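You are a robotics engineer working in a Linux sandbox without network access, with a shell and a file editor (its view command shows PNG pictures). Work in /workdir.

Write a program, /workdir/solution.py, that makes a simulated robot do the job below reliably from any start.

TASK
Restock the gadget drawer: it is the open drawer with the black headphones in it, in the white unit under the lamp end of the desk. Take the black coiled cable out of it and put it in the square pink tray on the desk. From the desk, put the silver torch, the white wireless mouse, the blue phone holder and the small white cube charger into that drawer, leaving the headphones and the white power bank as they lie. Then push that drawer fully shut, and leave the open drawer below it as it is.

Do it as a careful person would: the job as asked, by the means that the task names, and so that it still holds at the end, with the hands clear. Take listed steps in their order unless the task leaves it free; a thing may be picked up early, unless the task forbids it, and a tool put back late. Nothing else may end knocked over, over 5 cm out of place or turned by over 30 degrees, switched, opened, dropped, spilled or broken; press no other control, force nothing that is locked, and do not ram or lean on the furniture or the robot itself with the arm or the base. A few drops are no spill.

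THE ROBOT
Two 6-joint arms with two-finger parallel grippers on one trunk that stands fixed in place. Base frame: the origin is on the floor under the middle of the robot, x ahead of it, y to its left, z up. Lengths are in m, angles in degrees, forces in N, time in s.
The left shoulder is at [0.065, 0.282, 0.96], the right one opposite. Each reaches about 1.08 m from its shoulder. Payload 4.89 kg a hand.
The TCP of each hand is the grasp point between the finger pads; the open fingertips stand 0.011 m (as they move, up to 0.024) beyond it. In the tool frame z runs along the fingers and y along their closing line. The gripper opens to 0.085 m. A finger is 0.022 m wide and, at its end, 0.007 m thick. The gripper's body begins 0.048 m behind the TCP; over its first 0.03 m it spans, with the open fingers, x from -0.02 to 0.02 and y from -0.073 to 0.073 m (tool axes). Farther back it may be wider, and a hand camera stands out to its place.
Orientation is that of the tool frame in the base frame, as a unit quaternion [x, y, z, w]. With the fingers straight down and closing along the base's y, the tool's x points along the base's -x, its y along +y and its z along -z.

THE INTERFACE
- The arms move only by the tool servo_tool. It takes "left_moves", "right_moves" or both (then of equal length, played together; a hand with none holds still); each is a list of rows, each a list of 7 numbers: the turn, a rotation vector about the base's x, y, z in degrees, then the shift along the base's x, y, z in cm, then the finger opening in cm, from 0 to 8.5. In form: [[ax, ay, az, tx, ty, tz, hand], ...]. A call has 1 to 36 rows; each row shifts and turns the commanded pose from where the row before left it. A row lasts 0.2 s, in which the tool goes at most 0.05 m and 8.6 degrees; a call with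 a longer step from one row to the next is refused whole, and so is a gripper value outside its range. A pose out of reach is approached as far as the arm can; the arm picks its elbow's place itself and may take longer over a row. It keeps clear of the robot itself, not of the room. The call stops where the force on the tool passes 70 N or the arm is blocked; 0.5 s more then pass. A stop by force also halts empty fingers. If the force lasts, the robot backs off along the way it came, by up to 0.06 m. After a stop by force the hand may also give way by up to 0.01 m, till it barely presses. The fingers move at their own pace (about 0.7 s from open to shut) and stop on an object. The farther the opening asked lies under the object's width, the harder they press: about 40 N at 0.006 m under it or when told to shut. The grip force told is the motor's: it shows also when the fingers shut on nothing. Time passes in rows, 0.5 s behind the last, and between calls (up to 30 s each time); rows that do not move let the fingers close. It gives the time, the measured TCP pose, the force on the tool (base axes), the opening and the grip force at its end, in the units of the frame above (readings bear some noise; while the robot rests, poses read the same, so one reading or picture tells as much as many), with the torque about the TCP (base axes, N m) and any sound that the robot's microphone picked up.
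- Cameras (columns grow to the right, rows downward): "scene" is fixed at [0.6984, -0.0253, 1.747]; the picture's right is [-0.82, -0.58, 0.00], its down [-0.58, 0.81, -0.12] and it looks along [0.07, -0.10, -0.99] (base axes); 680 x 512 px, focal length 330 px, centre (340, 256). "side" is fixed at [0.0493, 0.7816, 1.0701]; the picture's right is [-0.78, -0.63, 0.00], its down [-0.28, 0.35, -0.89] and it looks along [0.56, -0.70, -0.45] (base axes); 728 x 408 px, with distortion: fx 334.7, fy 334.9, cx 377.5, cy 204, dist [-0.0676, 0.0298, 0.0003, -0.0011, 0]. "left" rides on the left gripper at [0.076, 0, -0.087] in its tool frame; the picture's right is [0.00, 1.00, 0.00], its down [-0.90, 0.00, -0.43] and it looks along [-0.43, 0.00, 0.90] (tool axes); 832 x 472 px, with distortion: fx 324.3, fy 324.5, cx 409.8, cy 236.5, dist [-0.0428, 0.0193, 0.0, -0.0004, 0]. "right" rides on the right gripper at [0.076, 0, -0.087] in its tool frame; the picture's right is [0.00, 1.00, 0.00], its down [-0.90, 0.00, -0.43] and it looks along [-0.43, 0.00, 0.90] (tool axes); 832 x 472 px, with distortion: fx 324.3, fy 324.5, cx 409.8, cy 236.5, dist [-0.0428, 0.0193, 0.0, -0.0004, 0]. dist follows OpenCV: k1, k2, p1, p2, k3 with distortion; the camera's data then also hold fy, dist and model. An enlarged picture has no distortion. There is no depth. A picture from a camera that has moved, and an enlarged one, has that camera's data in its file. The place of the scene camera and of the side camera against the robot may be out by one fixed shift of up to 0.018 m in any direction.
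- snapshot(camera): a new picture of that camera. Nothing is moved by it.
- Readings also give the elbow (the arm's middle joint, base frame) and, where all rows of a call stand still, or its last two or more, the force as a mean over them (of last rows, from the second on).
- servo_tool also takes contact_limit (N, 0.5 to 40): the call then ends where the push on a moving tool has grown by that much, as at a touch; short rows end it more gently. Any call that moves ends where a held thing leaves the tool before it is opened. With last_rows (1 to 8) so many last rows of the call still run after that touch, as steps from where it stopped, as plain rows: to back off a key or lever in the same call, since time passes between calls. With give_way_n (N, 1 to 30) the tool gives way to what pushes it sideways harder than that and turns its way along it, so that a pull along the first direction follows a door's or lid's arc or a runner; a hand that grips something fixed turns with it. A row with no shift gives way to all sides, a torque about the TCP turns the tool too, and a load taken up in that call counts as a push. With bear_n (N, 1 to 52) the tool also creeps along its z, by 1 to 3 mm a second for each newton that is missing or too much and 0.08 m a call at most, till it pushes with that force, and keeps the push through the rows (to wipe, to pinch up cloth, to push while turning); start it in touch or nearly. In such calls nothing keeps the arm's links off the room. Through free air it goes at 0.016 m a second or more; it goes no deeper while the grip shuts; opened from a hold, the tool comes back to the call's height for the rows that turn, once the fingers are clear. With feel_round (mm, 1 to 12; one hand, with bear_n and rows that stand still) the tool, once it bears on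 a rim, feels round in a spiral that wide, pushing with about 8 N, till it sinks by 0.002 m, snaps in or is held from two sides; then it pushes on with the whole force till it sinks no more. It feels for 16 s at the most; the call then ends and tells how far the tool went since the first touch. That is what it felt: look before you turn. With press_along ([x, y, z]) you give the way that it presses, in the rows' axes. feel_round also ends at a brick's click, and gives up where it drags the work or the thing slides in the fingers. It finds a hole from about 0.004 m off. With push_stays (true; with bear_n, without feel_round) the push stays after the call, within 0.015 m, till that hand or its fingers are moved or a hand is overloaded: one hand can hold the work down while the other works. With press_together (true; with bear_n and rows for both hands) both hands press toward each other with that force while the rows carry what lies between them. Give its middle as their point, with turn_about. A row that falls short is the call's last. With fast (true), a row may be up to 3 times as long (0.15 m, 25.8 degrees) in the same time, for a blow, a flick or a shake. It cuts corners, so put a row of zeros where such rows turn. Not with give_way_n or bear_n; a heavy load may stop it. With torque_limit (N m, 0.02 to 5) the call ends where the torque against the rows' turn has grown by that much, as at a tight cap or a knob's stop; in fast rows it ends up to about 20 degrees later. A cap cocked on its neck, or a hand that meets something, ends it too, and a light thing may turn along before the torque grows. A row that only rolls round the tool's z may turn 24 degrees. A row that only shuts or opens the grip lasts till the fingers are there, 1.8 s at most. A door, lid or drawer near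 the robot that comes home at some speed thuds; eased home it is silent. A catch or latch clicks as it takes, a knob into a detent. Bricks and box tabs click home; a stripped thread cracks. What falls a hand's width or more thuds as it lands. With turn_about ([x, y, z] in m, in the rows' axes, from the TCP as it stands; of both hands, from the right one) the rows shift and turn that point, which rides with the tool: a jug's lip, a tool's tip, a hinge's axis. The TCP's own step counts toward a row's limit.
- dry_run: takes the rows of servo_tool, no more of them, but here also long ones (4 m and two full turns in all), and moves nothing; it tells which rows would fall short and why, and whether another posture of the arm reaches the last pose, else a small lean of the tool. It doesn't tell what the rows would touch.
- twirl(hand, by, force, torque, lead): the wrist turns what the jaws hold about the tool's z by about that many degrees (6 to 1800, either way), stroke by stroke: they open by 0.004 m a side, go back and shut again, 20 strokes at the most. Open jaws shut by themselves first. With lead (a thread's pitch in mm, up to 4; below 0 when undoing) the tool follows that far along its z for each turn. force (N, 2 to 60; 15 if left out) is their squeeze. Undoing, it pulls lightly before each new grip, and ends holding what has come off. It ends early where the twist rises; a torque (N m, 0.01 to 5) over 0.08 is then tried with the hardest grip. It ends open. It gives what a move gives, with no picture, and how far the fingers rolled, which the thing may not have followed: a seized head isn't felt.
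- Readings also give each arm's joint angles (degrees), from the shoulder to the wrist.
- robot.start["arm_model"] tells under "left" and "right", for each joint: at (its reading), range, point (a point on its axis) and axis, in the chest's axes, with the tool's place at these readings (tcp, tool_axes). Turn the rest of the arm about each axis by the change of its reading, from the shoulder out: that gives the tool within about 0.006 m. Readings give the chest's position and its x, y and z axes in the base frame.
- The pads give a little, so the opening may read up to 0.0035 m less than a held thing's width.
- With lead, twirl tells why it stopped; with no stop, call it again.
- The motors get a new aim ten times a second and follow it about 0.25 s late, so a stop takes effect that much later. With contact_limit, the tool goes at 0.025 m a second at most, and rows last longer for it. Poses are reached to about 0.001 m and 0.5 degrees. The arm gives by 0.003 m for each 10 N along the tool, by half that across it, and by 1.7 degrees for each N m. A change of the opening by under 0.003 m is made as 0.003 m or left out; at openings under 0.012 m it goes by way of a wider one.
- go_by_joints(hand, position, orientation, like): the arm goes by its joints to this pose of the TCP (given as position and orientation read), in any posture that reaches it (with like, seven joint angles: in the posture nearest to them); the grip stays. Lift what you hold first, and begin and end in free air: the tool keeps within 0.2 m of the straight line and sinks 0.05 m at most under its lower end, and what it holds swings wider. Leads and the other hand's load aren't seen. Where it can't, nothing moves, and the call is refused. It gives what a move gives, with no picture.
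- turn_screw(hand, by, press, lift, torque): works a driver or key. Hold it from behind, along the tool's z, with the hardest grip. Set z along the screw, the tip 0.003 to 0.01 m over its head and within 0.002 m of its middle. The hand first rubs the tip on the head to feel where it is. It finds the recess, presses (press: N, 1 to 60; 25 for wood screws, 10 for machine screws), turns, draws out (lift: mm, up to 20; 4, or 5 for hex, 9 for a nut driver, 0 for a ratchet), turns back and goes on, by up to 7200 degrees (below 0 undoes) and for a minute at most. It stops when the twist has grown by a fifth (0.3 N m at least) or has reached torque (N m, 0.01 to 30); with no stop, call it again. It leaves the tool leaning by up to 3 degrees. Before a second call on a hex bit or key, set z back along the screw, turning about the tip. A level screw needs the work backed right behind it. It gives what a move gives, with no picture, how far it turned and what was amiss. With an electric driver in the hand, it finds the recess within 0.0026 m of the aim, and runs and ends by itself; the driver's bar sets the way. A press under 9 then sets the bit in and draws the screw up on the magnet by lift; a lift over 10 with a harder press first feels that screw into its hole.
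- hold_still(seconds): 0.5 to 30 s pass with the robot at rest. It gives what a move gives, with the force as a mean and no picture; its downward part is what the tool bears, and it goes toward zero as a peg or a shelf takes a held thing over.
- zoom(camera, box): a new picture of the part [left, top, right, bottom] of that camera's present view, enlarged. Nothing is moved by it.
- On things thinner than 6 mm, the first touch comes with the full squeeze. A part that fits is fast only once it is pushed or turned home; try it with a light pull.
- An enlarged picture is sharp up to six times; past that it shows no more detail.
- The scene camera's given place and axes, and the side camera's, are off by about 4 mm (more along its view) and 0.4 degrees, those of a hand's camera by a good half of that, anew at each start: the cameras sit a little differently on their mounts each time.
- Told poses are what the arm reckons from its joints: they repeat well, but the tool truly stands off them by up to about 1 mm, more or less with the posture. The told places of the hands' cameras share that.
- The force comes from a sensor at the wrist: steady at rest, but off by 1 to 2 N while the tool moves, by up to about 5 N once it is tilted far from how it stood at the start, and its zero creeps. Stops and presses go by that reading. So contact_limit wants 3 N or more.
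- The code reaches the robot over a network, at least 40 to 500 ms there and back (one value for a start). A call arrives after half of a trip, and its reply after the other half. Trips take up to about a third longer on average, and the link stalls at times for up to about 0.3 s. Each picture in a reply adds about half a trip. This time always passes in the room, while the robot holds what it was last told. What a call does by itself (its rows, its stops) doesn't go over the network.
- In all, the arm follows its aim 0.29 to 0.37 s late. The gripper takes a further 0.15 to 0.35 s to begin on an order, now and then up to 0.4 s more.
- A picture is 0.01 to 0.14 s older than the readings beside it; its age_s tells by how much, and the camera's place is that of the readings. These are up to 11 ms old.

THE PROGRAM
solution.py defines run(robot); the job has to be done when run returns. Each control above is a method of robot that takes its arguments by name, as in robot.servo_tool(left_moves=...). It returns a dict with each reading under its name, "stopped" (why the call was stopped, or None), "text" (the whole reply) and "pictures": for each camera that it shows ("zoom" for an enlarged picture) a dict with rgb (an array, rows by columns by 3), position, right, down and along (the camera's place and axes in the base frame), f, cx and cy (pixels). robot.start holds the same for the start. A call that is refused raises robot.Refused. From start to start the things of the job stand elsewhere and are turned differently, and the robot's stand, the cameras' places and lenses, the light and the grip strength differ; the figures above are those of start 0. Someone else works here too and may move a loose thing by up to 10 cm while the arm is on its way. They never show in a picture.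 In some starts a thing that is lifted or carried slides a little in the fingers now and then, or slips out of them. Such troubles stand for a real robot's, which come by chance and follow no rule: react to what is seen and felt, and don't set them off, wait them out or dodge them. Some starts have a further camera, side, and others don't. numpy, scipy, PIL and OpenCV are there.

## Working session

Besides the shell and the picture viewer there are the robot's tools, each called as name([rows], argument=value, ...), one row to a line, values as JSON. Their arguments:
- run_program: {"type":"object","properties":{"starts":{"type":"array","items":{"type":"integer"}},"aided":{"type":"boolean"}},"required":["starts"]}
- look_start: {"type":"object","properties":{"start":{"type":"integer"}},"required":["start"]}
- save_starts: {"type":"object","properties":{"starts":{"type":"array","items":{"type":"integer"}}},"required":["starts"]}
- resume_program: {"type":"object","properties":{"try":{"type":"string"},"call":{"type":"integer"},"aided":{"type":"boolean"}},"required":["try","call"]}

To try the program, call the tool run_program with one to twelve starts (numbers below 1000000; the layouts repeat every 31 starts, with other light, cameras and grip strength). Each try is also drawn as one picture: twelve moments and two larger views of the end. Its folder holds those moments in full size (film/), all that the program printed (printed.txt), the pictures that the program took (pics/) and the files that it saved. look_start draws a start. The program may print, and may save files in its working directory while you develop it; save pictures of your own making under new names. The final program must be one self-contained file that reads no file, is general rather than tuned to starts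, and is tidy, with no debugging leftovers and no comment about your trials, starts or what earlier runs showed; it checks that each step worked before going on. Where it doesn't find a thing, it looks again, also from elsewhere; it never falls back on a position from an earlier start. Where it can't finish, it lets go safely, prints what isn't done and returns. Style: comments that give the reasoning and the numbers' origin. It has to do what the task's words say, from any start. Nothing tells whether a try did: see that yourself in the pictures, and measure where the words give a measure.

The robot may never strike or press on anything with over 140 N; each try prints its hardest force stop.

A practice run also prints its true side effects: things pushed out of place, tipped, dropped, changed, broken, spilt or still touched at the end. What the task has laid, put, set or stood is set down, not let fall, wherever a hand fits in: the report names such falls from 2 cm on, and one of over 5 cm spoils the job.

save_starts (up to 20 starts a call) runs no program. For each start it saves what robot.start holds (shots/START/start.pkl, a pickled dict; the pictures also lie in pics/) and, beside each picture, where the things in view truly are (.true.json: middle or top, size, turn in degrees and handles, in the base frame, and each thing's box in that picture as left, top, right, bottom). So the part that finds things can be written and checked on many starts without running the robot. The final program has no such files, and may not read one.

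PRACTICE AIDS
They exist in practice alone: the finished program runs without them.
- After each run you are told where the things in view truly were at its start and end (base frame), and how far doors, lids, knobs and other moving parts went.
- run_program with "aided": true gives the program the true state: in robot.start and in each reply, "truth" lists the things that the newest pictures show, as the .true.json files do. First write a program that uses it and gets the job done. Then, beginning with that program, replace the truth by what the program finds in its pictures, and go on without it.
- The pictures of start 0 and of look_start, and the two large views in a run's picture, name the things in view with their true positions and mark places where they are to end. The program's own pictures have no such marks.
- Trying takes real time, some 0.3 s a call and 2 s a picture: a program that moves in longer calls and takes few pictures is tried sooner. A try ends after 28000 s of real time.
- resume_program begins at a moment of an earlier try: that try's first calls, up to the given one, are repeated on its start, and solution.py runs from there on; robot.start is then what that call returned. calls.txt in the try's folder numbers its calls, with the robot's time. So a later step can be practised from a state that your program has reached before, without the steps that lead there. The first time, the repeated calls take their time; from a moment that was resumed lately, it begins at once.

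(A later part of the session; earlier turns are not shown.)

run_program(starts=[1093,1081,1139,1108,1092,1153,1143,1041,1133,1050,1112,1062], aided=true)

```text
start 1093: the program ran to its end; ended at 441 s after 193 calls; force stops 0; side effects: none; picture: runs/040_start1093/film.png
truly, at the start (base frame, m): coiled cable middle [0.435, 0.343, 0.294], turned -29.0 degrees; pink tray top [0.825, -0.07, 0.737], turned -90.0 degrees; torch middle [0.757, -0.493, 0.756], turned 151.0 degrees; inside of the left unit middle drawer top [0.575, 0.25, 0.287], turned -90.0 degrees; white wireless mouse middle [0.881, -0.32, 0.751], turned 144.0 degrees; blue phone holder middle [0.788, 0.054, 0.745], turned 87.0 degrees; small white charger middle [0.858, 0.12, 0.747], turned 89.0 degrees; left unit middle drawer middle [0.558, 0.25, 0.331], slid to 0.41 (shut 0.0, open 0.42); sticky notes middle [0.79, 0.33, 0.739], turned -82.0 degrees; pink tray middle [0.825, -0.07, 0.749], turned -90.0 degrees; wireless mouse scroll wheel middle [0.859, -0.304, 0.756], turned to 0.0 degrees (shut 0.0, open 360.0); lid middle [0.94, 0.36, 0.944], turned -90.0 degrees; marker pen middle [0.82, 0.19, 0.743], turned -20.0 degrees; water bottle middle [0.94, 0.36, 0.84], turned -90.0 degrees
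truly, at the end (base frame, m): coiled cable middle [0.828, -0.067, 0.745], turned 154.0 degrees; torch middle [0.87, 0.317, 0.309], turned 179.0 degrees; white wireless mouse middle [0.957, 0.245, 0.304], turned 0.0 degrees; blue phone holder middle [0.837, 0.252, 0.298], turned -91.0 degrees; small white charger middle [0.957, 0.142, 0.3], turned -91.0 degrees; left unit middle drawer middle [0.968, 0.25, 0.331], slid to -0.0 (shut 0.0, open 0.42)
truly, parts that move: left unit middle drawer slides from 0 (shut) to 420 (open) mm: 410 at the start, -0 to 410 on the way, -0 at the end; wireless mouse scroll wheel turns from 0 (shut) to 360 (open) degrees: 0 at the start, 0 to 0 on the way, 0 at the end; tester key slides from 0 (shut) to 2 (open) mm: -0 at the start, -0 to -0 on the way, -0 at the end; battery charger switch slides from 0 (shut) to 12 (open) mm: 0 at the start, 0 to 0 on the way, 0 at the end; watch band box lid turns from 0 (shut) to 170 (open) degrees: -0 at the start, -0 to -0 on the way, -0 at the end; left unit second drawer slides from 0 (shut) to 420 (open) mm: 401.3 at the start, 401.3 to 401.3 on the way, 401.3 at the end; left unit top drawer slides from 0 (shut) to 420 (open) mm: 0 at the start, 0 to 0 on the way, 0 at the end; left unit fourth drawer slides from 0 (shut) to 420 (open) mm: 0 at the start, 0 to 0 on the way, 0 at the end
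The drawer is restocked and shut.

start 1081: the program ran to its end; ended at 405 s after 215 calls; force stops 0; side effects: none; picture: runs/040_start1081/film.png
truly, at the start (base frame, m): coiled cable middle [0.518, 0.321, 0.294], turned -96.0 degrees; pink tray top [0.875, -0.07, 0.737], turned -90.0 degrees; torch middle [0.81, -0.386, 0.756], turned -18.0 degrees; inside of the left unit middle drawer top [0.625, 0.25, 0.287], turned -90.0 degrees; white wireless mouse middle [0.848, -0.221, 0.751], turned -51.0 degrees; blue phone holder middle [0.992, 0.067, 0.745], turned -69.0 degrees; small white charger middle [0.813, 0.08, 0.747], turned -72.0 degrees; left unit middle drawer middle [0.608, 0.25, 0.331], slid to 0.41 (shut 0.0, open 0.42); sticky notes middle [0.84, 0.33, 0.739], turned -82.0 degrees; lid middle [0.99, 0.36, 0.944], turned -90.0 degrees; wireless mouse scroll wheel middle [0.865, -0.242, 0.756], turned to 0.0 degrees (shut 0.0, open 360.0); pink tray middle [0.875, -0.07, 0.749], turned -90.0 degrees; water bottle middle [0.99, 0.36, 0.84], turned -90.0 degrees; marker pen middle [0.87, 0.19, 0.743], turned -20.0 degrees
truly, at the end (base frame, m): coiled cable middle [0.877, -0.064, 0.745], turned 157.0 degrees; pink tray top [0.875, -0.068, 0.737], turned -91.0 degrees; torch middle [0.899, 0.314, 0.309], turned 0.0 degrees; white wireless mouse middle [1.01, 0.25, 0.304], turned -1.0 degrees; blue phone holder middle [0.885, 0.261, 0.298], turned 3.0 degrees; small white charger middle [1.006, 0.141, 0.3], turned -89.0 degrees; left unit middle drawer middle [1.018, 0.25, 0.331], slid to 0.0 (shut 0.0, open 0.42)
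truly, parts that move: left unit middle drawer slides from 0 (shut) to 420 (open) mm: 410 at the start, -0 to 410 on the way, 0 at the end; wireless mouse scroll wheel turns from 0 (shut) to 360 (open) degrees: 0 at the start, 0 to 0.4 on the way, 0.4 at the end; tester key slides from 0 (shut) to 2 (open) mm: -0 at the start, -0 to -0 on the way, -0 at the end; battery charger switch slides from 0 (shut) to 12 (open) mm: 0 at the start, 0 to 0 on the way, 0 at the end; left unit second drawer slides from 0 (shut) to 420 (open) mm: 401.3 at the start, 401.3 to 401.3 on the way, 401.3 at the end; waste bin bail turns from 0 (shut) to 120 (open) degrees: -0 at the start, -0 to -0 on the way, -0 at the end; left unit top drawer slides from 0 (shut) to 420 (open) mm: 0 at the start, 0 to 0 on the way, 0 at the end; left unit fourth drawer slides from 0 (shut) to 420 (open) mm: 0 at the start, 0 to 0 on the way, 0 at the end
Trouble: the white wireless mouse slipped out of the fingers
The drawer is restocked and shut.

start 1139: the program ran to its end; ended at 432 s after 197 calls; force stops 0; side effects: none; picture: runs/040_start1139/film.png
truly, at the start (base frame, m): coiled cable middle [0.417, 0.358, 0.294], turned 62.0 degrees; pink tray top [0.825, -0.02, 0.737], turned -90.0 degrees; torch middle [0.811, -0.404, 0.756], turned -5.0 degrees; inside of the left unit middle drawer top [0.575, 0.3, 0.287], turned -90.0 degrees; white wireless mouse middle [0.765, -0.15, 0.751], turned -90.0 degrees; blue phone holder middle [0.791, 0.148, 0.745], turned 16.0 degrees; small white charger middle [0.908, 0.131, 0.747], turned -158.0 degrees; left unit middle drawer middle [0.558, 0.3, 0.331], slid to 0.41 (shut 0.0, open 0.42); lid middle [0.94, 0.41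, 0.944], turned -90.0 degrees; sticky notes middle [0.79, 0.38, 0.739], turned -82.0 degrees; wireless mouse scroll wheel middle [0.765, -0.177, 0.756], turned to 0.0 degrees (shut 0.0, open 360.0); water bottle middle [0.94, 0.41, 0.84], turned -90.0 degrees; marker pen middle [0.82, 0.24, 0.743], turned -20.0 degrees; pink tray middle [0.825, -0.02, 0.749], turned -90.0 degrees; mug middle [1.0, 0.3, 0.781], turned 50.0 degrees
truly, at the end (base frame, m): coiled cable middle [0.819, -0.026, 0.745], turned -28.0 degrees; pink tray top [0.825, -0.02, 0.737], turned -90.0 degrees; torch middle [0.832, 0.357, 0.309], turned 180.0 degrees; white wireless mouse middle [0.944, 0.298, 0.304], turned 0.0 degrees; blue phone holder middle [0.831, 0.3, 0.298], turned -90.0 degrees; small white charger middle [0.939, 0.226, 0.3], turned 180.0 degrees; left unit middle drawer middle [0.968, 0.3, 0.331], slid to -0.0 (shut 0.0, open 0.42)
truly, parts that move: left unit middle drawer slides from 0 (shut) to 420 (open) mm: 410 at the start, -0 to 410.1 on the way, -0 at the end; wireless mouse scroll wheel turns from 0 (shut) to 360 (open) degrees: 0 at the start, 0 to 0 on the way, 0 at the end; tester key slides from 0 (shut) to 2 (open) mm: -0 at the start, -0 to -0 on the way, -0 at the end; battery charger switch slides from 0 (shut) to 12 (open) mm: 0 at the start, 0 to 0 on the way, 0 at the end; left unit top drawer slides from 0 (shut) to 420 (open) mm: 0 at the start, 0 to 0 on the way, 0 at the end; left unit second drawer slides from 0 (shut) to 420 (open) mm: 401.3 at the start, 401.3 to 401.3 on the way, 401.3 at the end; waste bin bail turns from 0 (shut) to 120 (open) degrees: -0 at the start, -0 to -0 on the way, -0 at the end; left unit fourth drawer slides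 from 0 (shut) to 420 (open) mm: 0 at the start, 0 to 0 on the way, 0 at the end
Trouble: the small white cube charger slipped out of the fingers
The drawer is restocked and shut.

start 1108: the program ran to its end; ended at 361 s after 164 calls; force stops 0; side effects: none; picture: runs/040_start1108/film.png
truly, at the start (base frame, m): coiled cable middle [0.417, 0.358, 0.294], turned 62.0 degrees; pink tray top [0.825, -0.02, 0.737], turned -90.0 degrees; torch middle [0.811, -0.404, 0.756], turned -5.0 degrees; inside of the left unit middle drawer top [0.575, 0.3, 0.287], turned -90.0 degrees; white wireless mouse middle [0.765, -0.15, 0.751], turned -90.0 degrees; blue phone holder middle [0.791, 0.148, 0.745], turned 16.0 degrees; small white charger middle [0.908, 0.131, 0.747], turned -158.0 degrees; left unit middle drawer middle [0.558, 0.3, 0.331], slid to 0.41 (shut 0.0, open 0.42); wireless mouse scroll wheel middle [0.765, -0.177, 0.756], turned to 0.0 degrees (shut 0.0, open 360.0); lid middle [0.94, 0.41, 0.944], turned -90.0 degrees; sticky notes middle [0.79, 0.38, 0.739], turned -82.0 degrees; pink tray middle [0.825, -0.02, 0.749], turned -90.0 degrees; water bottle middle [0.94, 0.41, 0.84], turned -90.0 degrees; marker pen middle [0.82, 0.24, 0.743], turned -20.0 degrees; mug middle [1.0, 0.3, 0.781], turned 50.0 degrees
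truly, at the end (base frame, m): coiled cable middle [0.816, -0.018, 0.745], turned -26.0 degrees; pink tray top [0.825, -0.02, 0.737], turned -90.0 degrees; torch middle [0.847, 0.366, 0.309], turned 180.0 degrees; white wireless mouse middle [0.955, 0.301, 0.304], turned 0.0 degrees; blue phone holder middle [0.84, 0.306, 0.298], turned 90.0 degrees; small white charger middle [0.947, 0.227, 0.3], turned 179.0 degrees; left unit middle drawer middle [0.968, 0.3, 0.331], slid to 0.0 (shut 0.0, open 0.42)
truly, parts that move: left unit middle drawer slides from 0 (shut) to 420 (open) mm: 410 at the start, -0 to 410 on the way, 0 at the end; wireless mouse scroll wheel turns from 0 (shut) to 360 (open) degrees: 0 at the start, 0 to 0 on the way, -0 at the end; tester key slides from 0 (shut) to 2 (open) mm: -0 at the start, -0 to -0 on the way, -0 at the end; battery charger switch slides from 0 (shut) to 12 (open) mm: 0 at the start, 0 to 0 on the way, 0 at the end; left unit top drawer slides from 0 (shut) to 420 (open) mm: 0 at the start, 0 to 0 on the way, 0 at the end; left unit second drawer slides from 0 (shut) to 420 (open) mm: 401.3 at the start, 401.3 to 401.3 on the way, 401.3 at the end; waste bin bail turns from 0 (shut) to 120 (open) degrees: -0 at the start, -0 to -0 on the way, -0 at the end; left unit fourth drawer slides from 0 (shut) to 420 (open) mm: 0 at the start, 0 to 0 on the way, 0 at the end
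The drawer is restocked and shut.

start 1092: the program ran to its end; ended at 374 s after 171 calls; force stops 0; side effects: none; picture: runs/040_start1092/film.png
truly, at the start (base frame, m): coiled cable middle [0.462, 0.308, 0.294], turned -99.0 degrees; pink tray top [0.875, -0.07, 0.737], turned -90.0 degrees; torch middle [0.878, -0.368, 0.756], turned 140.0 degrees; inside of the left unit middle drawer top [0.625, 0.25, 0.287], turned -90.0 degrees; white wireless mouse middle [0.815, -0.2, 0.751], turned -90.0 degrees; blue phone holder middle [0.863, 0.093, 0.745], turned 109.0 degrees; small white charger middle [0.757, -0.024, 0.747], turned -23.0 degrees; left unit middle drawer middle [0.608, 0.25, 0.331], slid to 0.41 (shut 0.0, open 0.42); wireless mouse scroll wheel middle [0.815, -0.227, 0.756], turned to 0.0 degrees (shut 0.0, open 360.0); sticky notes middle [0.84, 0.33, 0.739], turned -82.0 degrees; pink tray middle [0.875, -0.07, 0.749], turned -90.0 degrees; marker pen middle [0.87, 0.19, 0.743], turned -20.0 degrees; lid middle [0.99, 0.36, 0.944], turned -90.0 degrees; water bottle middle [0.99, 0.36, 0.84], turned -90.0 degrees
truly, at the end (base frame, m): coiled cable middle [0.878, -0.065, 0.745], turned 154.0 degrees; pink tray top [0.875, -0.07, 0.737], turned -90.0 degrees; torch middle [0.894, 0.313, 0.309], turned 179.0 degrees; white wireless mouse middle [1.001, 0.247, 0.304], turned -3.0 degrees; blue phone holder middle [0.885, 0.254, 0.298], turned 2.0 degrees; small white charger middle [0.998, 0.176, 0.3], turned 0.0 degrees; left unit middle drawer middle [1.018, 0.25, 0.331], slid to 0.0 (shut 0.0, open 0.42)
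truly, parts that move: left unit middle drawer slides from 0 (shut) to 420 (open) mm: 410 at the start, -0 to 410 on the way, 0 at the end; wireless mouse scroll wheel turns from 0 (shut) to 360 (open) degrees: 0 at the start, 0 to 0 on the way, 0 at the end; tester key slides from 0 (shut) to 2 (open) mm: -0 at the start, -0 to -0 on the way, -0 at the end; battery charger switch slides from 0 (shut) to 12 (open) mm: 0 at the start, 0 to 0 on the way, 0 at the end; left unit second drawer slides from 0 (shut) to 420 (open) mm: 401.3 at the start, 401.3 to 401.3 on the way, 401.3 at the end; waste bin bail turns from 0 (shut) to 120 (open) degrees: -0 at the start, -0 to -0 on the way, -0 at the end; left unit top drawer slides from 0 (shut) to 420 (open) mm: 0 at the start, 0 to 0 on the way, 0 at the end; left unit fourth drawer slides from 0 (shut) to 420 (open) mm: 0 at the start, 0 to 0 on the way, 0 at the end
The drawer is restocked and shut.

start 1153: the program ran to its end; ended at 388 s after 184 calls; force stops 0; side effects: none; picture: runs/040_start1153/film.png
truly, at the start (base frame, m): coiled cable middle [0.467, 0.357, 0.294], turned 42.0 degrees; pink tray top [0.825, -0.02, 0.737], turned -90.0 degrees; torch middle [0.934, -0.193, 0.756], turned -96.0 degrees; inside of the left unit middle drawer top [0.575, 0.3, 0.287], turned -90.0 degrees; white wireless mouse middle [0.765, -0.15, 0.751], turned -90.0 degrees; blue phone holder middle [0.78, 0.141, 0.745], turned 4.0 degrees; small white charger middle [0.956, 0.095, 0.747], turned -2.0 degrees; left unit middle drawer middle [0.558, 0.3, 0.331], slid to 0.41 (shut 0.0, open 0.42); sticky notes middle [0.79, 0.38, 0.739], turned -82.0 degrees; wireless mouse scroll wheel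 middle [0.765, -0.177, 0.756], turned to 0.0 degrees (shut 0.0, open 360.0); lid middle [0.94, 0.41, 0.944], turned -90.0 degrees; marker pen middle [0.82, 0.24, 0.743], turned -20.0 degrees; water bottle middle [0.94, 0.41, 0.84], turned -90.0 degrees; pink tray middle [0.825, -0.02, 0.749], turned -90.0 degrees
truly, at the end (base frame, m): coiled cable middle [0.818, -0.018, 0.745], turned -27.0 degrees; pink tray top [0.825, -0.02, 0.737], turned -90.0 degrees; torch middle [0.85, 0.364, 0.309], turned 179.0 degrees; white wireless mouse middle [0.959, 0.3, 0.304], turned 0.0 degrees; blue phone holder middle [0.837, 0.305, 0.298], turned -90.0 degrees; small white charger middle [0.946, 0.227, 0.3], turned 0.0 degrees; left unit middle drawer middle [0.968, 0.3, 0.331], slid to -0.0 (shut 0.0, open 0.42)
truly, parts that move: left unit middle drawer slides from 0 (shut) to 420 (open) mm: 410 at the start, -0 to 410 on the way, -0 at the end; wireless mouse scroll wheel turns from 0 (shut) to 360 (open) degrees: 0 at the start, 0 to 0 on the way, -0 at the end; tester key slides from 0 (shut) to 2 (open) mm: -0 at the start, -0 to -0 on the way, -0 at the end; battery charger switch slides from 0 (shut) to 12 (open) mm: 0 at the start, 0 to 0 on the way, 0 at the end; left unit second drawer slides from 0 (shut) to 420 (open) mm: 401.3 at the start, 401.3 to 401.3 on the way, 401.3 at the end; lavalier microphone box lid turns from 0 (shut) to 170 (open) degrees: -0 at the start, -0 to -0 on the way, -0 at the end; waste bin bail turns from 0 (shut) to 120 (open) degrees: -0 at the start, -0 to -0 on the way, -0 at the end; left unit top drawer slides from 0 (shut) to 420 (open) mm: 0 at the start, 0 to 0 on the way, 0 at the end
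The drawer is restocked and shut.

start 1143: the program ran to its end; ended at 364 s after 167 calls; force stops 0; side effects: none; picture: runs/040_start1143/film.png
truly, at the start (base frame, m): coiled cable middle [0.518, 0.321, 0.294], turned -96.0 degrees; pink tray top [0.875, -0.07, 0.737], turned -90.0 degrees; torch middle [0.81, -0.386, 0.756], turned -18.0 degrees; inside of the left unit middle drawer top [0.625, 0.25, 0.287], turned -90.0 degrees; white wireless mouse middle [0.848, -0.221, 0.751], turned -51.0 degrees; blue phone holder middle [0.992, 0.067, 0.745], turned -69.0 degrees; small white charger middle [0.813, 0.08, 0.747], turned -72.0 degrees; left unit middle drawer middle [0.608, 0.25, 0.331], slid to 0.41 (shut 0.0, open 0.42); sticky notes middle [0.84, 0.33, 0.739], turned -82.0 degrees; lid middle [0.99, 0.36, 0.944], turned -90.0 degrees; marker pen middle [0.87, 0.19, 0.743], turned -20.0 degrees; wireless mouse scroll wheel middle [0.865, -0.242, 0.756], turned to 0.0 degrees (shut 0.0, open 360.0); water bottle middle [0.99, 0.36, 0.84], turned -90.0 degrees; pink tray middle [0.875, -0.07, 0.749], turned -90.0 degrees
truly, at the end (base frame, m): coiled cable middle [0.881, -0.074, 0.745], turned 151.0 degrees; pink tray top [0.875, -0.07, 0.737], turned -90.0 degrees; torch middle [0.899, 0.314, 0.309], turned 0.0 degrees; white wireless mouse middle [0.989, 0.23, 0.304], turned -89.0 degrees; blue phone holder middle [0.885, 0.254, 0.298], turned 88.0 degrees; small white charger middle [1.002, 0.142, 0.3], turned -90.0 degrees; left unit middle drawer middle [1.018, 0.25, 0.331], slid to -0.0 (shut 0.0, open 0.42)
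truly, parts that move: left unit middle drawer slides from 0 (shut) to 420 (open) mm: 410 at the start, -0 to 410 on the way, -0 at the end; wireless mouse scroll wheel turns from 0 (shut) to 360 (open) degrees: 0 at the start, 0 to 0 on the way, 0 at the end; tester key slides from 0 (shut) to 2 (open) mm: -0 at the start, -0 to -0 on the way, -0 at the end; battery charger switch slides from 0 (shut) to 12 (open) mm: 0 at the start, 0 to 0 on the way, 0 at the end; watch band box lid turns from 0 (shut) to 170 (open) degrees: -0 at the start, -0 to -0 on the way, -0 at the end; left unit second drawer slides from 0 (shut) to 420 (open) mm: 401.3 at the start, 401.3 to 401.3 on the way, 401.3 at the end; waste bin bail turns from 0 (shut) to 120 (open) degrees: -0 at the start, -0 to -0 on the way, -0 at the end; left unit top drawer slides from 0 (shut) to 420 (open) mm: 0 at the start, 0 to 0 on the way, 0 at the end
The drawer is restocked and shut.

start 1041: the program ran to its end; ended at 407 s after 254 calls; force stops 0; side effects: none; picture: runs/040_start1041/film.png
truly, at the start (base frame, m): coiled cable middle [0.47, 0.28, 0.294], turned -40.0 degrees; pink tray top [0.875, -0.12, 0.737], turned -90.0 degrees; torch middle [0.946, -0.382, 0.756], turned 67.0 degrees; inside of the left unit middle drawer top [0.625, 0.2, 0.287], turned -90.0 degrees; white wireless mouse middle [0.789, -0.393, 0.751], turned 147.0 degrees; blue phone holder middle [0.779, 0.004, 0.745], turned 57.0 degrees; small white charger middle [0.93, 0.047, 0.747], turned 136.0 degrees; left unit middle drawer middle [0.608, 0.2, 0.331], slid to 0.41 (shut 0.0, open 0.42); wireless mouse scroll wheel middle [0.767, -0.378, 0.756], turned to 0.0 degrees (shut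 0.0, open 360.0); sticky notes middle [0.84, 0.28, 0.739], turned -82.0 degrees
truly, at the end (base frame, m): coiled cable middle [0.852, -0.12, 0.758], turned 148.0 degrees; pink tray top [0.875, -0.12, 0.737], turned -90.0 degrees; torch middle [0.946, -0.382, 0.756], turned 67.0 degrees; inside of the left unit middle drawer top [0.625, 0.2, 0.287], turned -90.0 degrees; white wireless mouse middle [0.789, -0.393, 0.751], turned 147.0 degrees; blue phone holder middle [0.779, 0.004, 0.745], turned 57.0 degrees; small white charger middle [0.93, 0.047, 0.747], turned 136.0 degrees; left unit middle drawer middle [0.608, 0.2, 0.331], slid to 0.41 (shut 0.0, open 0.42); wireless mouse scroll wheel middle [0.767, -0.378, 0.756], turned to 0.0 degrees (shut 0.0, open 360.0)
truly, parts that move: left unit middle drawer slides from 0 (shut) to 420 (open) mm: 410 at the start, 410 to 410 on the way, 410 at the end; wireless mouse scroll wheel turns from 0 (shut) to 360 (open) degrees: 0 at the start, 0 to 0 on the way, 0 at the end; tester key slides from 0 (shut) to 2 (open) mm: -0 at the start, -0 to -0 on the way, -0 at the end; battery charger switch slides from 0 (shut) to 12 (open) mm: 0 at the start, 0 to 0 on the way, 0 at the end; left unit second drawer slides from 0 (shut) to 420 (open) mm: 401.3 at the start, 401.3 to 401.3 on the way, 401.3 at the end; lavalier microphone box lid turns from 0 (shut) to 170 (open) degrees: -0 at the start, -0 to -0 on the way, -0 at the end; waste bin bail turns from 0 (shut) to 120 (open) degrees: -0 at the start, -0 to -0 on the way, -0 at the end; left unit top drawer slides from 0 (shut) to 420 (open) mm: 0 at the start, 0 to 0 on the way, 0 at the end
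Trouble: the left hand has no clear way
Trouble: the black coiled cable is not where it was
Trouble: the black coiled cable is not where it was
Trouble: the black coiled cable is not where it was
Trouble: the black coiled cable is not where it was
Giving up: the cable has to be in the tray before the drawer is filled
Not done: the black coiled cable fell into the pink tray and was not laid anew; the silver torch is not in the drawer; the white wireless mouse is not in the drawer; the blue phone holder is not in the drawer; the small white cube charger is not in the drawer; the drawer is not shut

start 1133: the program ran to its end; ended at 354 s after 162 calls; force stops 0; side effects: none; picture: runs/040_start1133/film.png
truly, at the start (base frame, m): coiled cable middle [0.419, 0.317, 0.294], turned -153.0 degrees; pink tray top [0.875, -0.07, 0.737], turned -90.0 degrees; torch middle [0.879, -0.472, 0.756], turned -30.0 degrees; inside of the left unit middle drawer top [0.625, 0.25, 0.287], turned -90.0 degrees; white wireless mouse middle [0.778, -0.235, 0.751], turned 75.0 degrees; blue phone holder middle [0.786, 0.085, 0.745], turned -10.0 degrees; small white charger middle [0.948, 0.116, 0.747], turned -97.0 degrees; left unit middle drawer middle [0.608, 0.25, 0.331], slid to 0.41 (shut 0.0, open 0.42); wireless mouse scroll wheel middle [0.785, -0.209, 0.756], turned to 0.0 degrees (shut 0.0, open 360.0); sticky notes middle [0.84, 0.33, 0.739], turned -82.0 degrees; marker pen middle [0.87, 0.19, 0.743], turned -20.0 degrees; pink tray middle [0.875, -0.07, 0.749], turned -90.0 degrees; lid middle [0.99, 0.36, 0.944], turned -90.0 degrees; water bottle middle [0.99, 0.36, 0.84], turned -90.0 degrees
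truly, at the end (base frame, m): coiled cable middle [0.867, -0.066, 0.745], turned -30.0 degrees; pink tray top [0.875, -0.07, 0.737], turned -90.0 degrees; blue phone holder middle [0.885, 0.254, 0.298], turned -88.0 degrees; left unit middle drawer middle [1.018, 0.25, 0.331], slid to -0.0 (shut 0.0, open 0.42)
truly, parts that move: left unit middle drawer slides from 0 (shut) to 420 (open) mm: 410 at the start, -0 to 410 on the way, -0 at the end; wireless mouse scroll wheel turns from 0 (shut) to 360 (open) degrees: 0 at the start, 0 to 0 on the way, 0 at the end; tester key slides from 0 (shut) to 2 (open) mm: -0 at the start, -0 to -0 on the way, -0 at the end; battery charger switch slides from 0 (shut) to 12 (open) mm: 0 at the start, 0 to 0 on the way, 0 at the end; left unit second drawer slides from 0 (shut) to 420 (open) mm: 401.3 at the start, 401.3 to 401.3 on the way, 401.3 at the end; left unit top drawer slides from 0 (shut) to 420 (open) mm: 0 at the start, 0 to 0 on the way, 0 at the end; left unit fourth drawer slides from 0 (shut) to 420 (open) mm: 0 at the start, 0 to 0 on the way, 0 at the end; lavalier microphone box lid turns from 0 (shut) to 170 (open) degrees: -0 at the start, -0 to -0 on the way, -0 at the end
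The drawer is restocked and shut.

start 1050: the program ran to its end; ended at 344 s after 171 calls; force stops 0; side effects: none; picture: runs/040_start1050/film.png
truly, at the start (base frame, m): coiled cable middle [0.518, 0.321, 0.294], turned -96.0 degrees; pink tray top [0.875, -0.07, 0.737], turned -90.0 degrees; torch middle [0.81, -0.386, 0.756], turned -18.0 degrees; inside of the left unit middle drawer top [0.625, 0.25, 0.287], turned -90.0 degrees; white wireless mouse middle [0.848, -0.221, 0.751], turned -51.0 degrees; blue phone holder middle [0.992, 0.067, 0.745], turned -69.0 degrees; small white charger middle [0.813, 0.08, 0.747], turned -72.0 degrees; left unit middle drawer middle [0.608, 0.25, 0.331], slid to 0.41 (shut 0.0, open 0.42); sticky notes middle [0.84, 0.33, 0.739], turned -82.0 degrees; marker pen middle [0.87, 0.19, 0.743], turned -20.0 degrees; pink tray middle [0.875, -0.07, 0.749], turned -90.0 degrees; wireless mouse scroll wheel middle [0.865, -0.242, 0.756], turned to 0.0 degrees (shut 0.0, open 360.0)
truly, at the end (base frame, m): coiled cable middle [0.881, -0.063, 0.745], turned 155.0 degrees; pink tray top [0.875, -0.07, 0.737], turned -90.0 degrees; torch middle [0.902, 0.317, 0.309], turned -1.0 degrees; white wireless mouse middle [0.996, 0.232, 0.304], turned -90.0 degrees; blue phone holder middle [0.886, 0.264, 0.298], turned 3.0 degrees; small white charger middle [1.007, 0.137, 0.3], turned -90.0 degrees; left unit middle drawer middle [1.018, 0.25, 0.331], slid to -0.0 (shut 0.0, open 0.42)
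truly, parts that move: left unit middle drawer slides from 0 (shut) to 420 (open) mm: 410 at the start, -0 to 410 on the way, -0 at the end; wireless mouse scroll wheel turns from 0 (shut) to 360 (open) degrees: 0 at the start, 0 to 0 on the way, 0 at the end; tester key slides from 0 (shut) to 2 (open) mm: -0 at the start, -0 to -0 on the way, -0 at the end; battery charger switch slides from 0 (shut) to 12 (open) mm: 0 at the start, 0 to 0 on the way, 0 at the end; watch band box lid turns from 0 (shut) to 170 (open) degrees: -0 at the start, -0 to -0 on the way, -0 at the end; left unit second drawer slides from 0 (shut) to 420 (open) mm: 401.3 at the start, 401.3 to 401.3 on the way, 401.3 at the end; waste bin bail turns from 0 (shut) to 120 (open) degrees: -0 at the start, -0 to -0 on the way, -0 at the end; left unit top drawer slides from 0 (shut) to 420 (open) mm: 0 at the start, 0 to 0 on the way, 0 at the end
The drawer is restocked and shut.

start 1112: the program ran to its end; ended at 381 s after 169 calls; force stops 0; side effects: none; picture: runs/040_start1112/film.png
truly, at the start (base frame, m): coiled cable middle [0.518, 0.321, 0.294], turned -96.0 degrees; pink tray top [0.875, -0.07, 0.737], turned -90.0 degrees; torch middle [0.81, -0.386, 0.756], turned -18.0 degrees; inside of the left unit middle drawer top [0.625, 0.25, 0.287], turned -90.0 degrees; white wireless mouse middle [0.848, -0.221, 0.751], turned -51.0 degrees; blue phone holder middle [0.992, 0.067, 0.745], turned -69.0 degrees; small white charger middle [0.813, 0.08, 0.747], turned -72.0 degrees; left unit middle drawer middle [0.608, 0.25, 0.331], slid to 0.41 (shut 0.0, open 0.42); sticky notes middle [0.84, 0.33, 0.739], turned -82.0 degrees; wireless mouse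 scroll wheel middle [0.865, -0.242, 0.756], turned to 0.0 degrees (shut 0.0, open 360.0); marker pen middle [0.87, 0.19, 0.743], turned -20.0 degrees; pink tray middle [0.875, -0.07, 0.749], turned -90.0 degrees; lid middle [0.99, 0.36, 0.944], turned -90.0 degrees; water bottle middle [0.99, 0.36, 0.84], turned -90.0 degrees
truly, at the end (base frame, m): coiled cable middle [0.879, -0.06, 0.745], turned 167.0 degrees; pink tray top [0.875, -0.07, 0.737], turned -90.0 degrees; torch middle [0.903, 0.317, 0.309], turned -1.0 degrees; white wireless mouse middle [1.0, 0.234, 0.304], turned -90.0 degrees; blue phone holder middle [0.887, 0.258, 0.298], turned 3.0 degrees; small white charger middle [1.01, 0.141, 0.3], turned -90.0 degrees; left unit middle drawer middle [1.018, 0.25, 0.331], slid to -0.0 (shut 0.0, open 0.42)
truly, parts that move: left unit middle drawer slides from 0 (shut) to 420 (open) mm: 410 at the start, -0 to 410 on the way, -0 at the end; wireless mouse scroll wheel turns from 0 (shut) to 360 (open) degrees: 0 at the start, 0 to 0 on the way, 0 at the end; tester key slides from 0 (shut) to 2 (open) mm: -0 at the start, -0 to -0 on the way, -0 at the end; battery charger switch slides from 0 (shut) to 12 (open) mm: 0 at the start, 0 to 0 on the way, 0 at the end; left unit second drawer slides from 0 (shut) to 420 (open) mm: 401.3 at the start, 401.3 to 401.3 on the way, 401.3 at the end; lavalier microphone box lid turns from 0 (shut) to 170 (open) degrees: -0 at the start, -0 to -0 on the way, -0 at the end; waste bin bail turns from 0 (shut) to 120 (open) degrees: -0 at the start, -0 to -0 on the way, -0 at the end; brown microphone carton lid turns from 0 (shut) to 170 (open) degrees: -0 at the start, -0 to -0 on the way, -0 at the end
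The drawer is restocked and shut.

start 1062: the program ran to its end; ended at 376 s after 184 calls; force stops 0; side effects: none; picture: runs/040_start1062/film.png
truly, at the start (base frame, m): coiled cable middle [0.435, 0.343, 0.294], turned -29.0 degrees; pink tray top [0.825, -0.07, 0.737], turned -90.0 degrees; torch middle [0.757, -0.493, 0.756], turned 151.0 degrees; inside of the left unit middle drawer top [0.575, 0.25, 0.287], turned -90.0 degrees; white wireless mouse middle [0.881, -0.32, 0.751], turned 144.0 degrees; blue phone holder middle [0.788, 0.054, 0.745], turned 87.0 degrees; small white charger middle [0.858, 0.12, 0.747], turned 89.0 degrees; left unit middle drawer middle [0.558, 0.25, 0.331], slid to 0.41 (shut 0.0, open 0.42); lid middle [0.94, 0.36, 0.944], turned -90.0 degrees; sticky notes middle [0.79, 0.33, 0.739], turned -82.0 degrees; wireless mouse scroll wheel middle [0.859, -0.304, 0.756], turned to 0.0 degrees (shut 0.0, open 360.0); pink tray middle [0.825, -0.07, 0.749], turned -90.0 degrees; water bottle middle [0.94, 0.36, 0.84], turned -90.0 degrees; marker pen middle [0.82, 0.19, 0.743], turned -20.0 degrees
truly, at the end (base frame, m): coiled cable middle [0.829, -0.068, 0.745], turned -145.0 degrees; pink tray top [0.825, -0.07, 0.737], turned -90.0 degrees; torch middle [0.878, 0.317, 0.309], turned 179.0 degrees; white wireless mouse middle [0.961, 0.245, 0.304], turned 0.0 degrees; blue phone holder middle [0.841, 0.251, 0.298], turned -89.0 degrees; small white charger middle [0.954, 0.144, 0.3], turned -90.0 degrees; left unit middle drawer middle [0.968, 0.25, 0.331], slid to -0.0 (shut 0.0, open 0.42)
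truly, parts that move: left unit middle drawer slides from 0 (shut) to 420 (open) mm: 410 at the start, -0 to 410 on the way, -0 at the end; wireless mouse scroll wheel turns from 0 (shut) to 360 (open) degrees: 0 at the start, 0 to 0 on the way, 0 at the end; tester key slides from 0 (shut) to 2 (open) mm: -0 at the start, -0 to -0 on the way, -0 at the end; battery charger switch slides from 0 (shut) to 12 (open) mm: 0 at the start, 0 to 0 on the way, 0 at the end; left unit second drawer slides from 0 (shut) to 420 (open) mm: 401.3 at the start, 401.3 to 401.3 on the way, 401.3 at the end; lavalier microphone box lid turns from 0 (shut) to 170 (open) degrees: -0 at the start, -0 to -0 on the way, -0 at the end; waste bin bail turns from 0 (shut) to 120 (open) degrees: -0 at the start, -0 to -0 on the way, -0 at the end; left unit top drawer slides from 0 (shut) to 420 (open) mm: 0 at the start, 0 to 0 on the way, 0 at the end
The drawer is restocked and shut.
```

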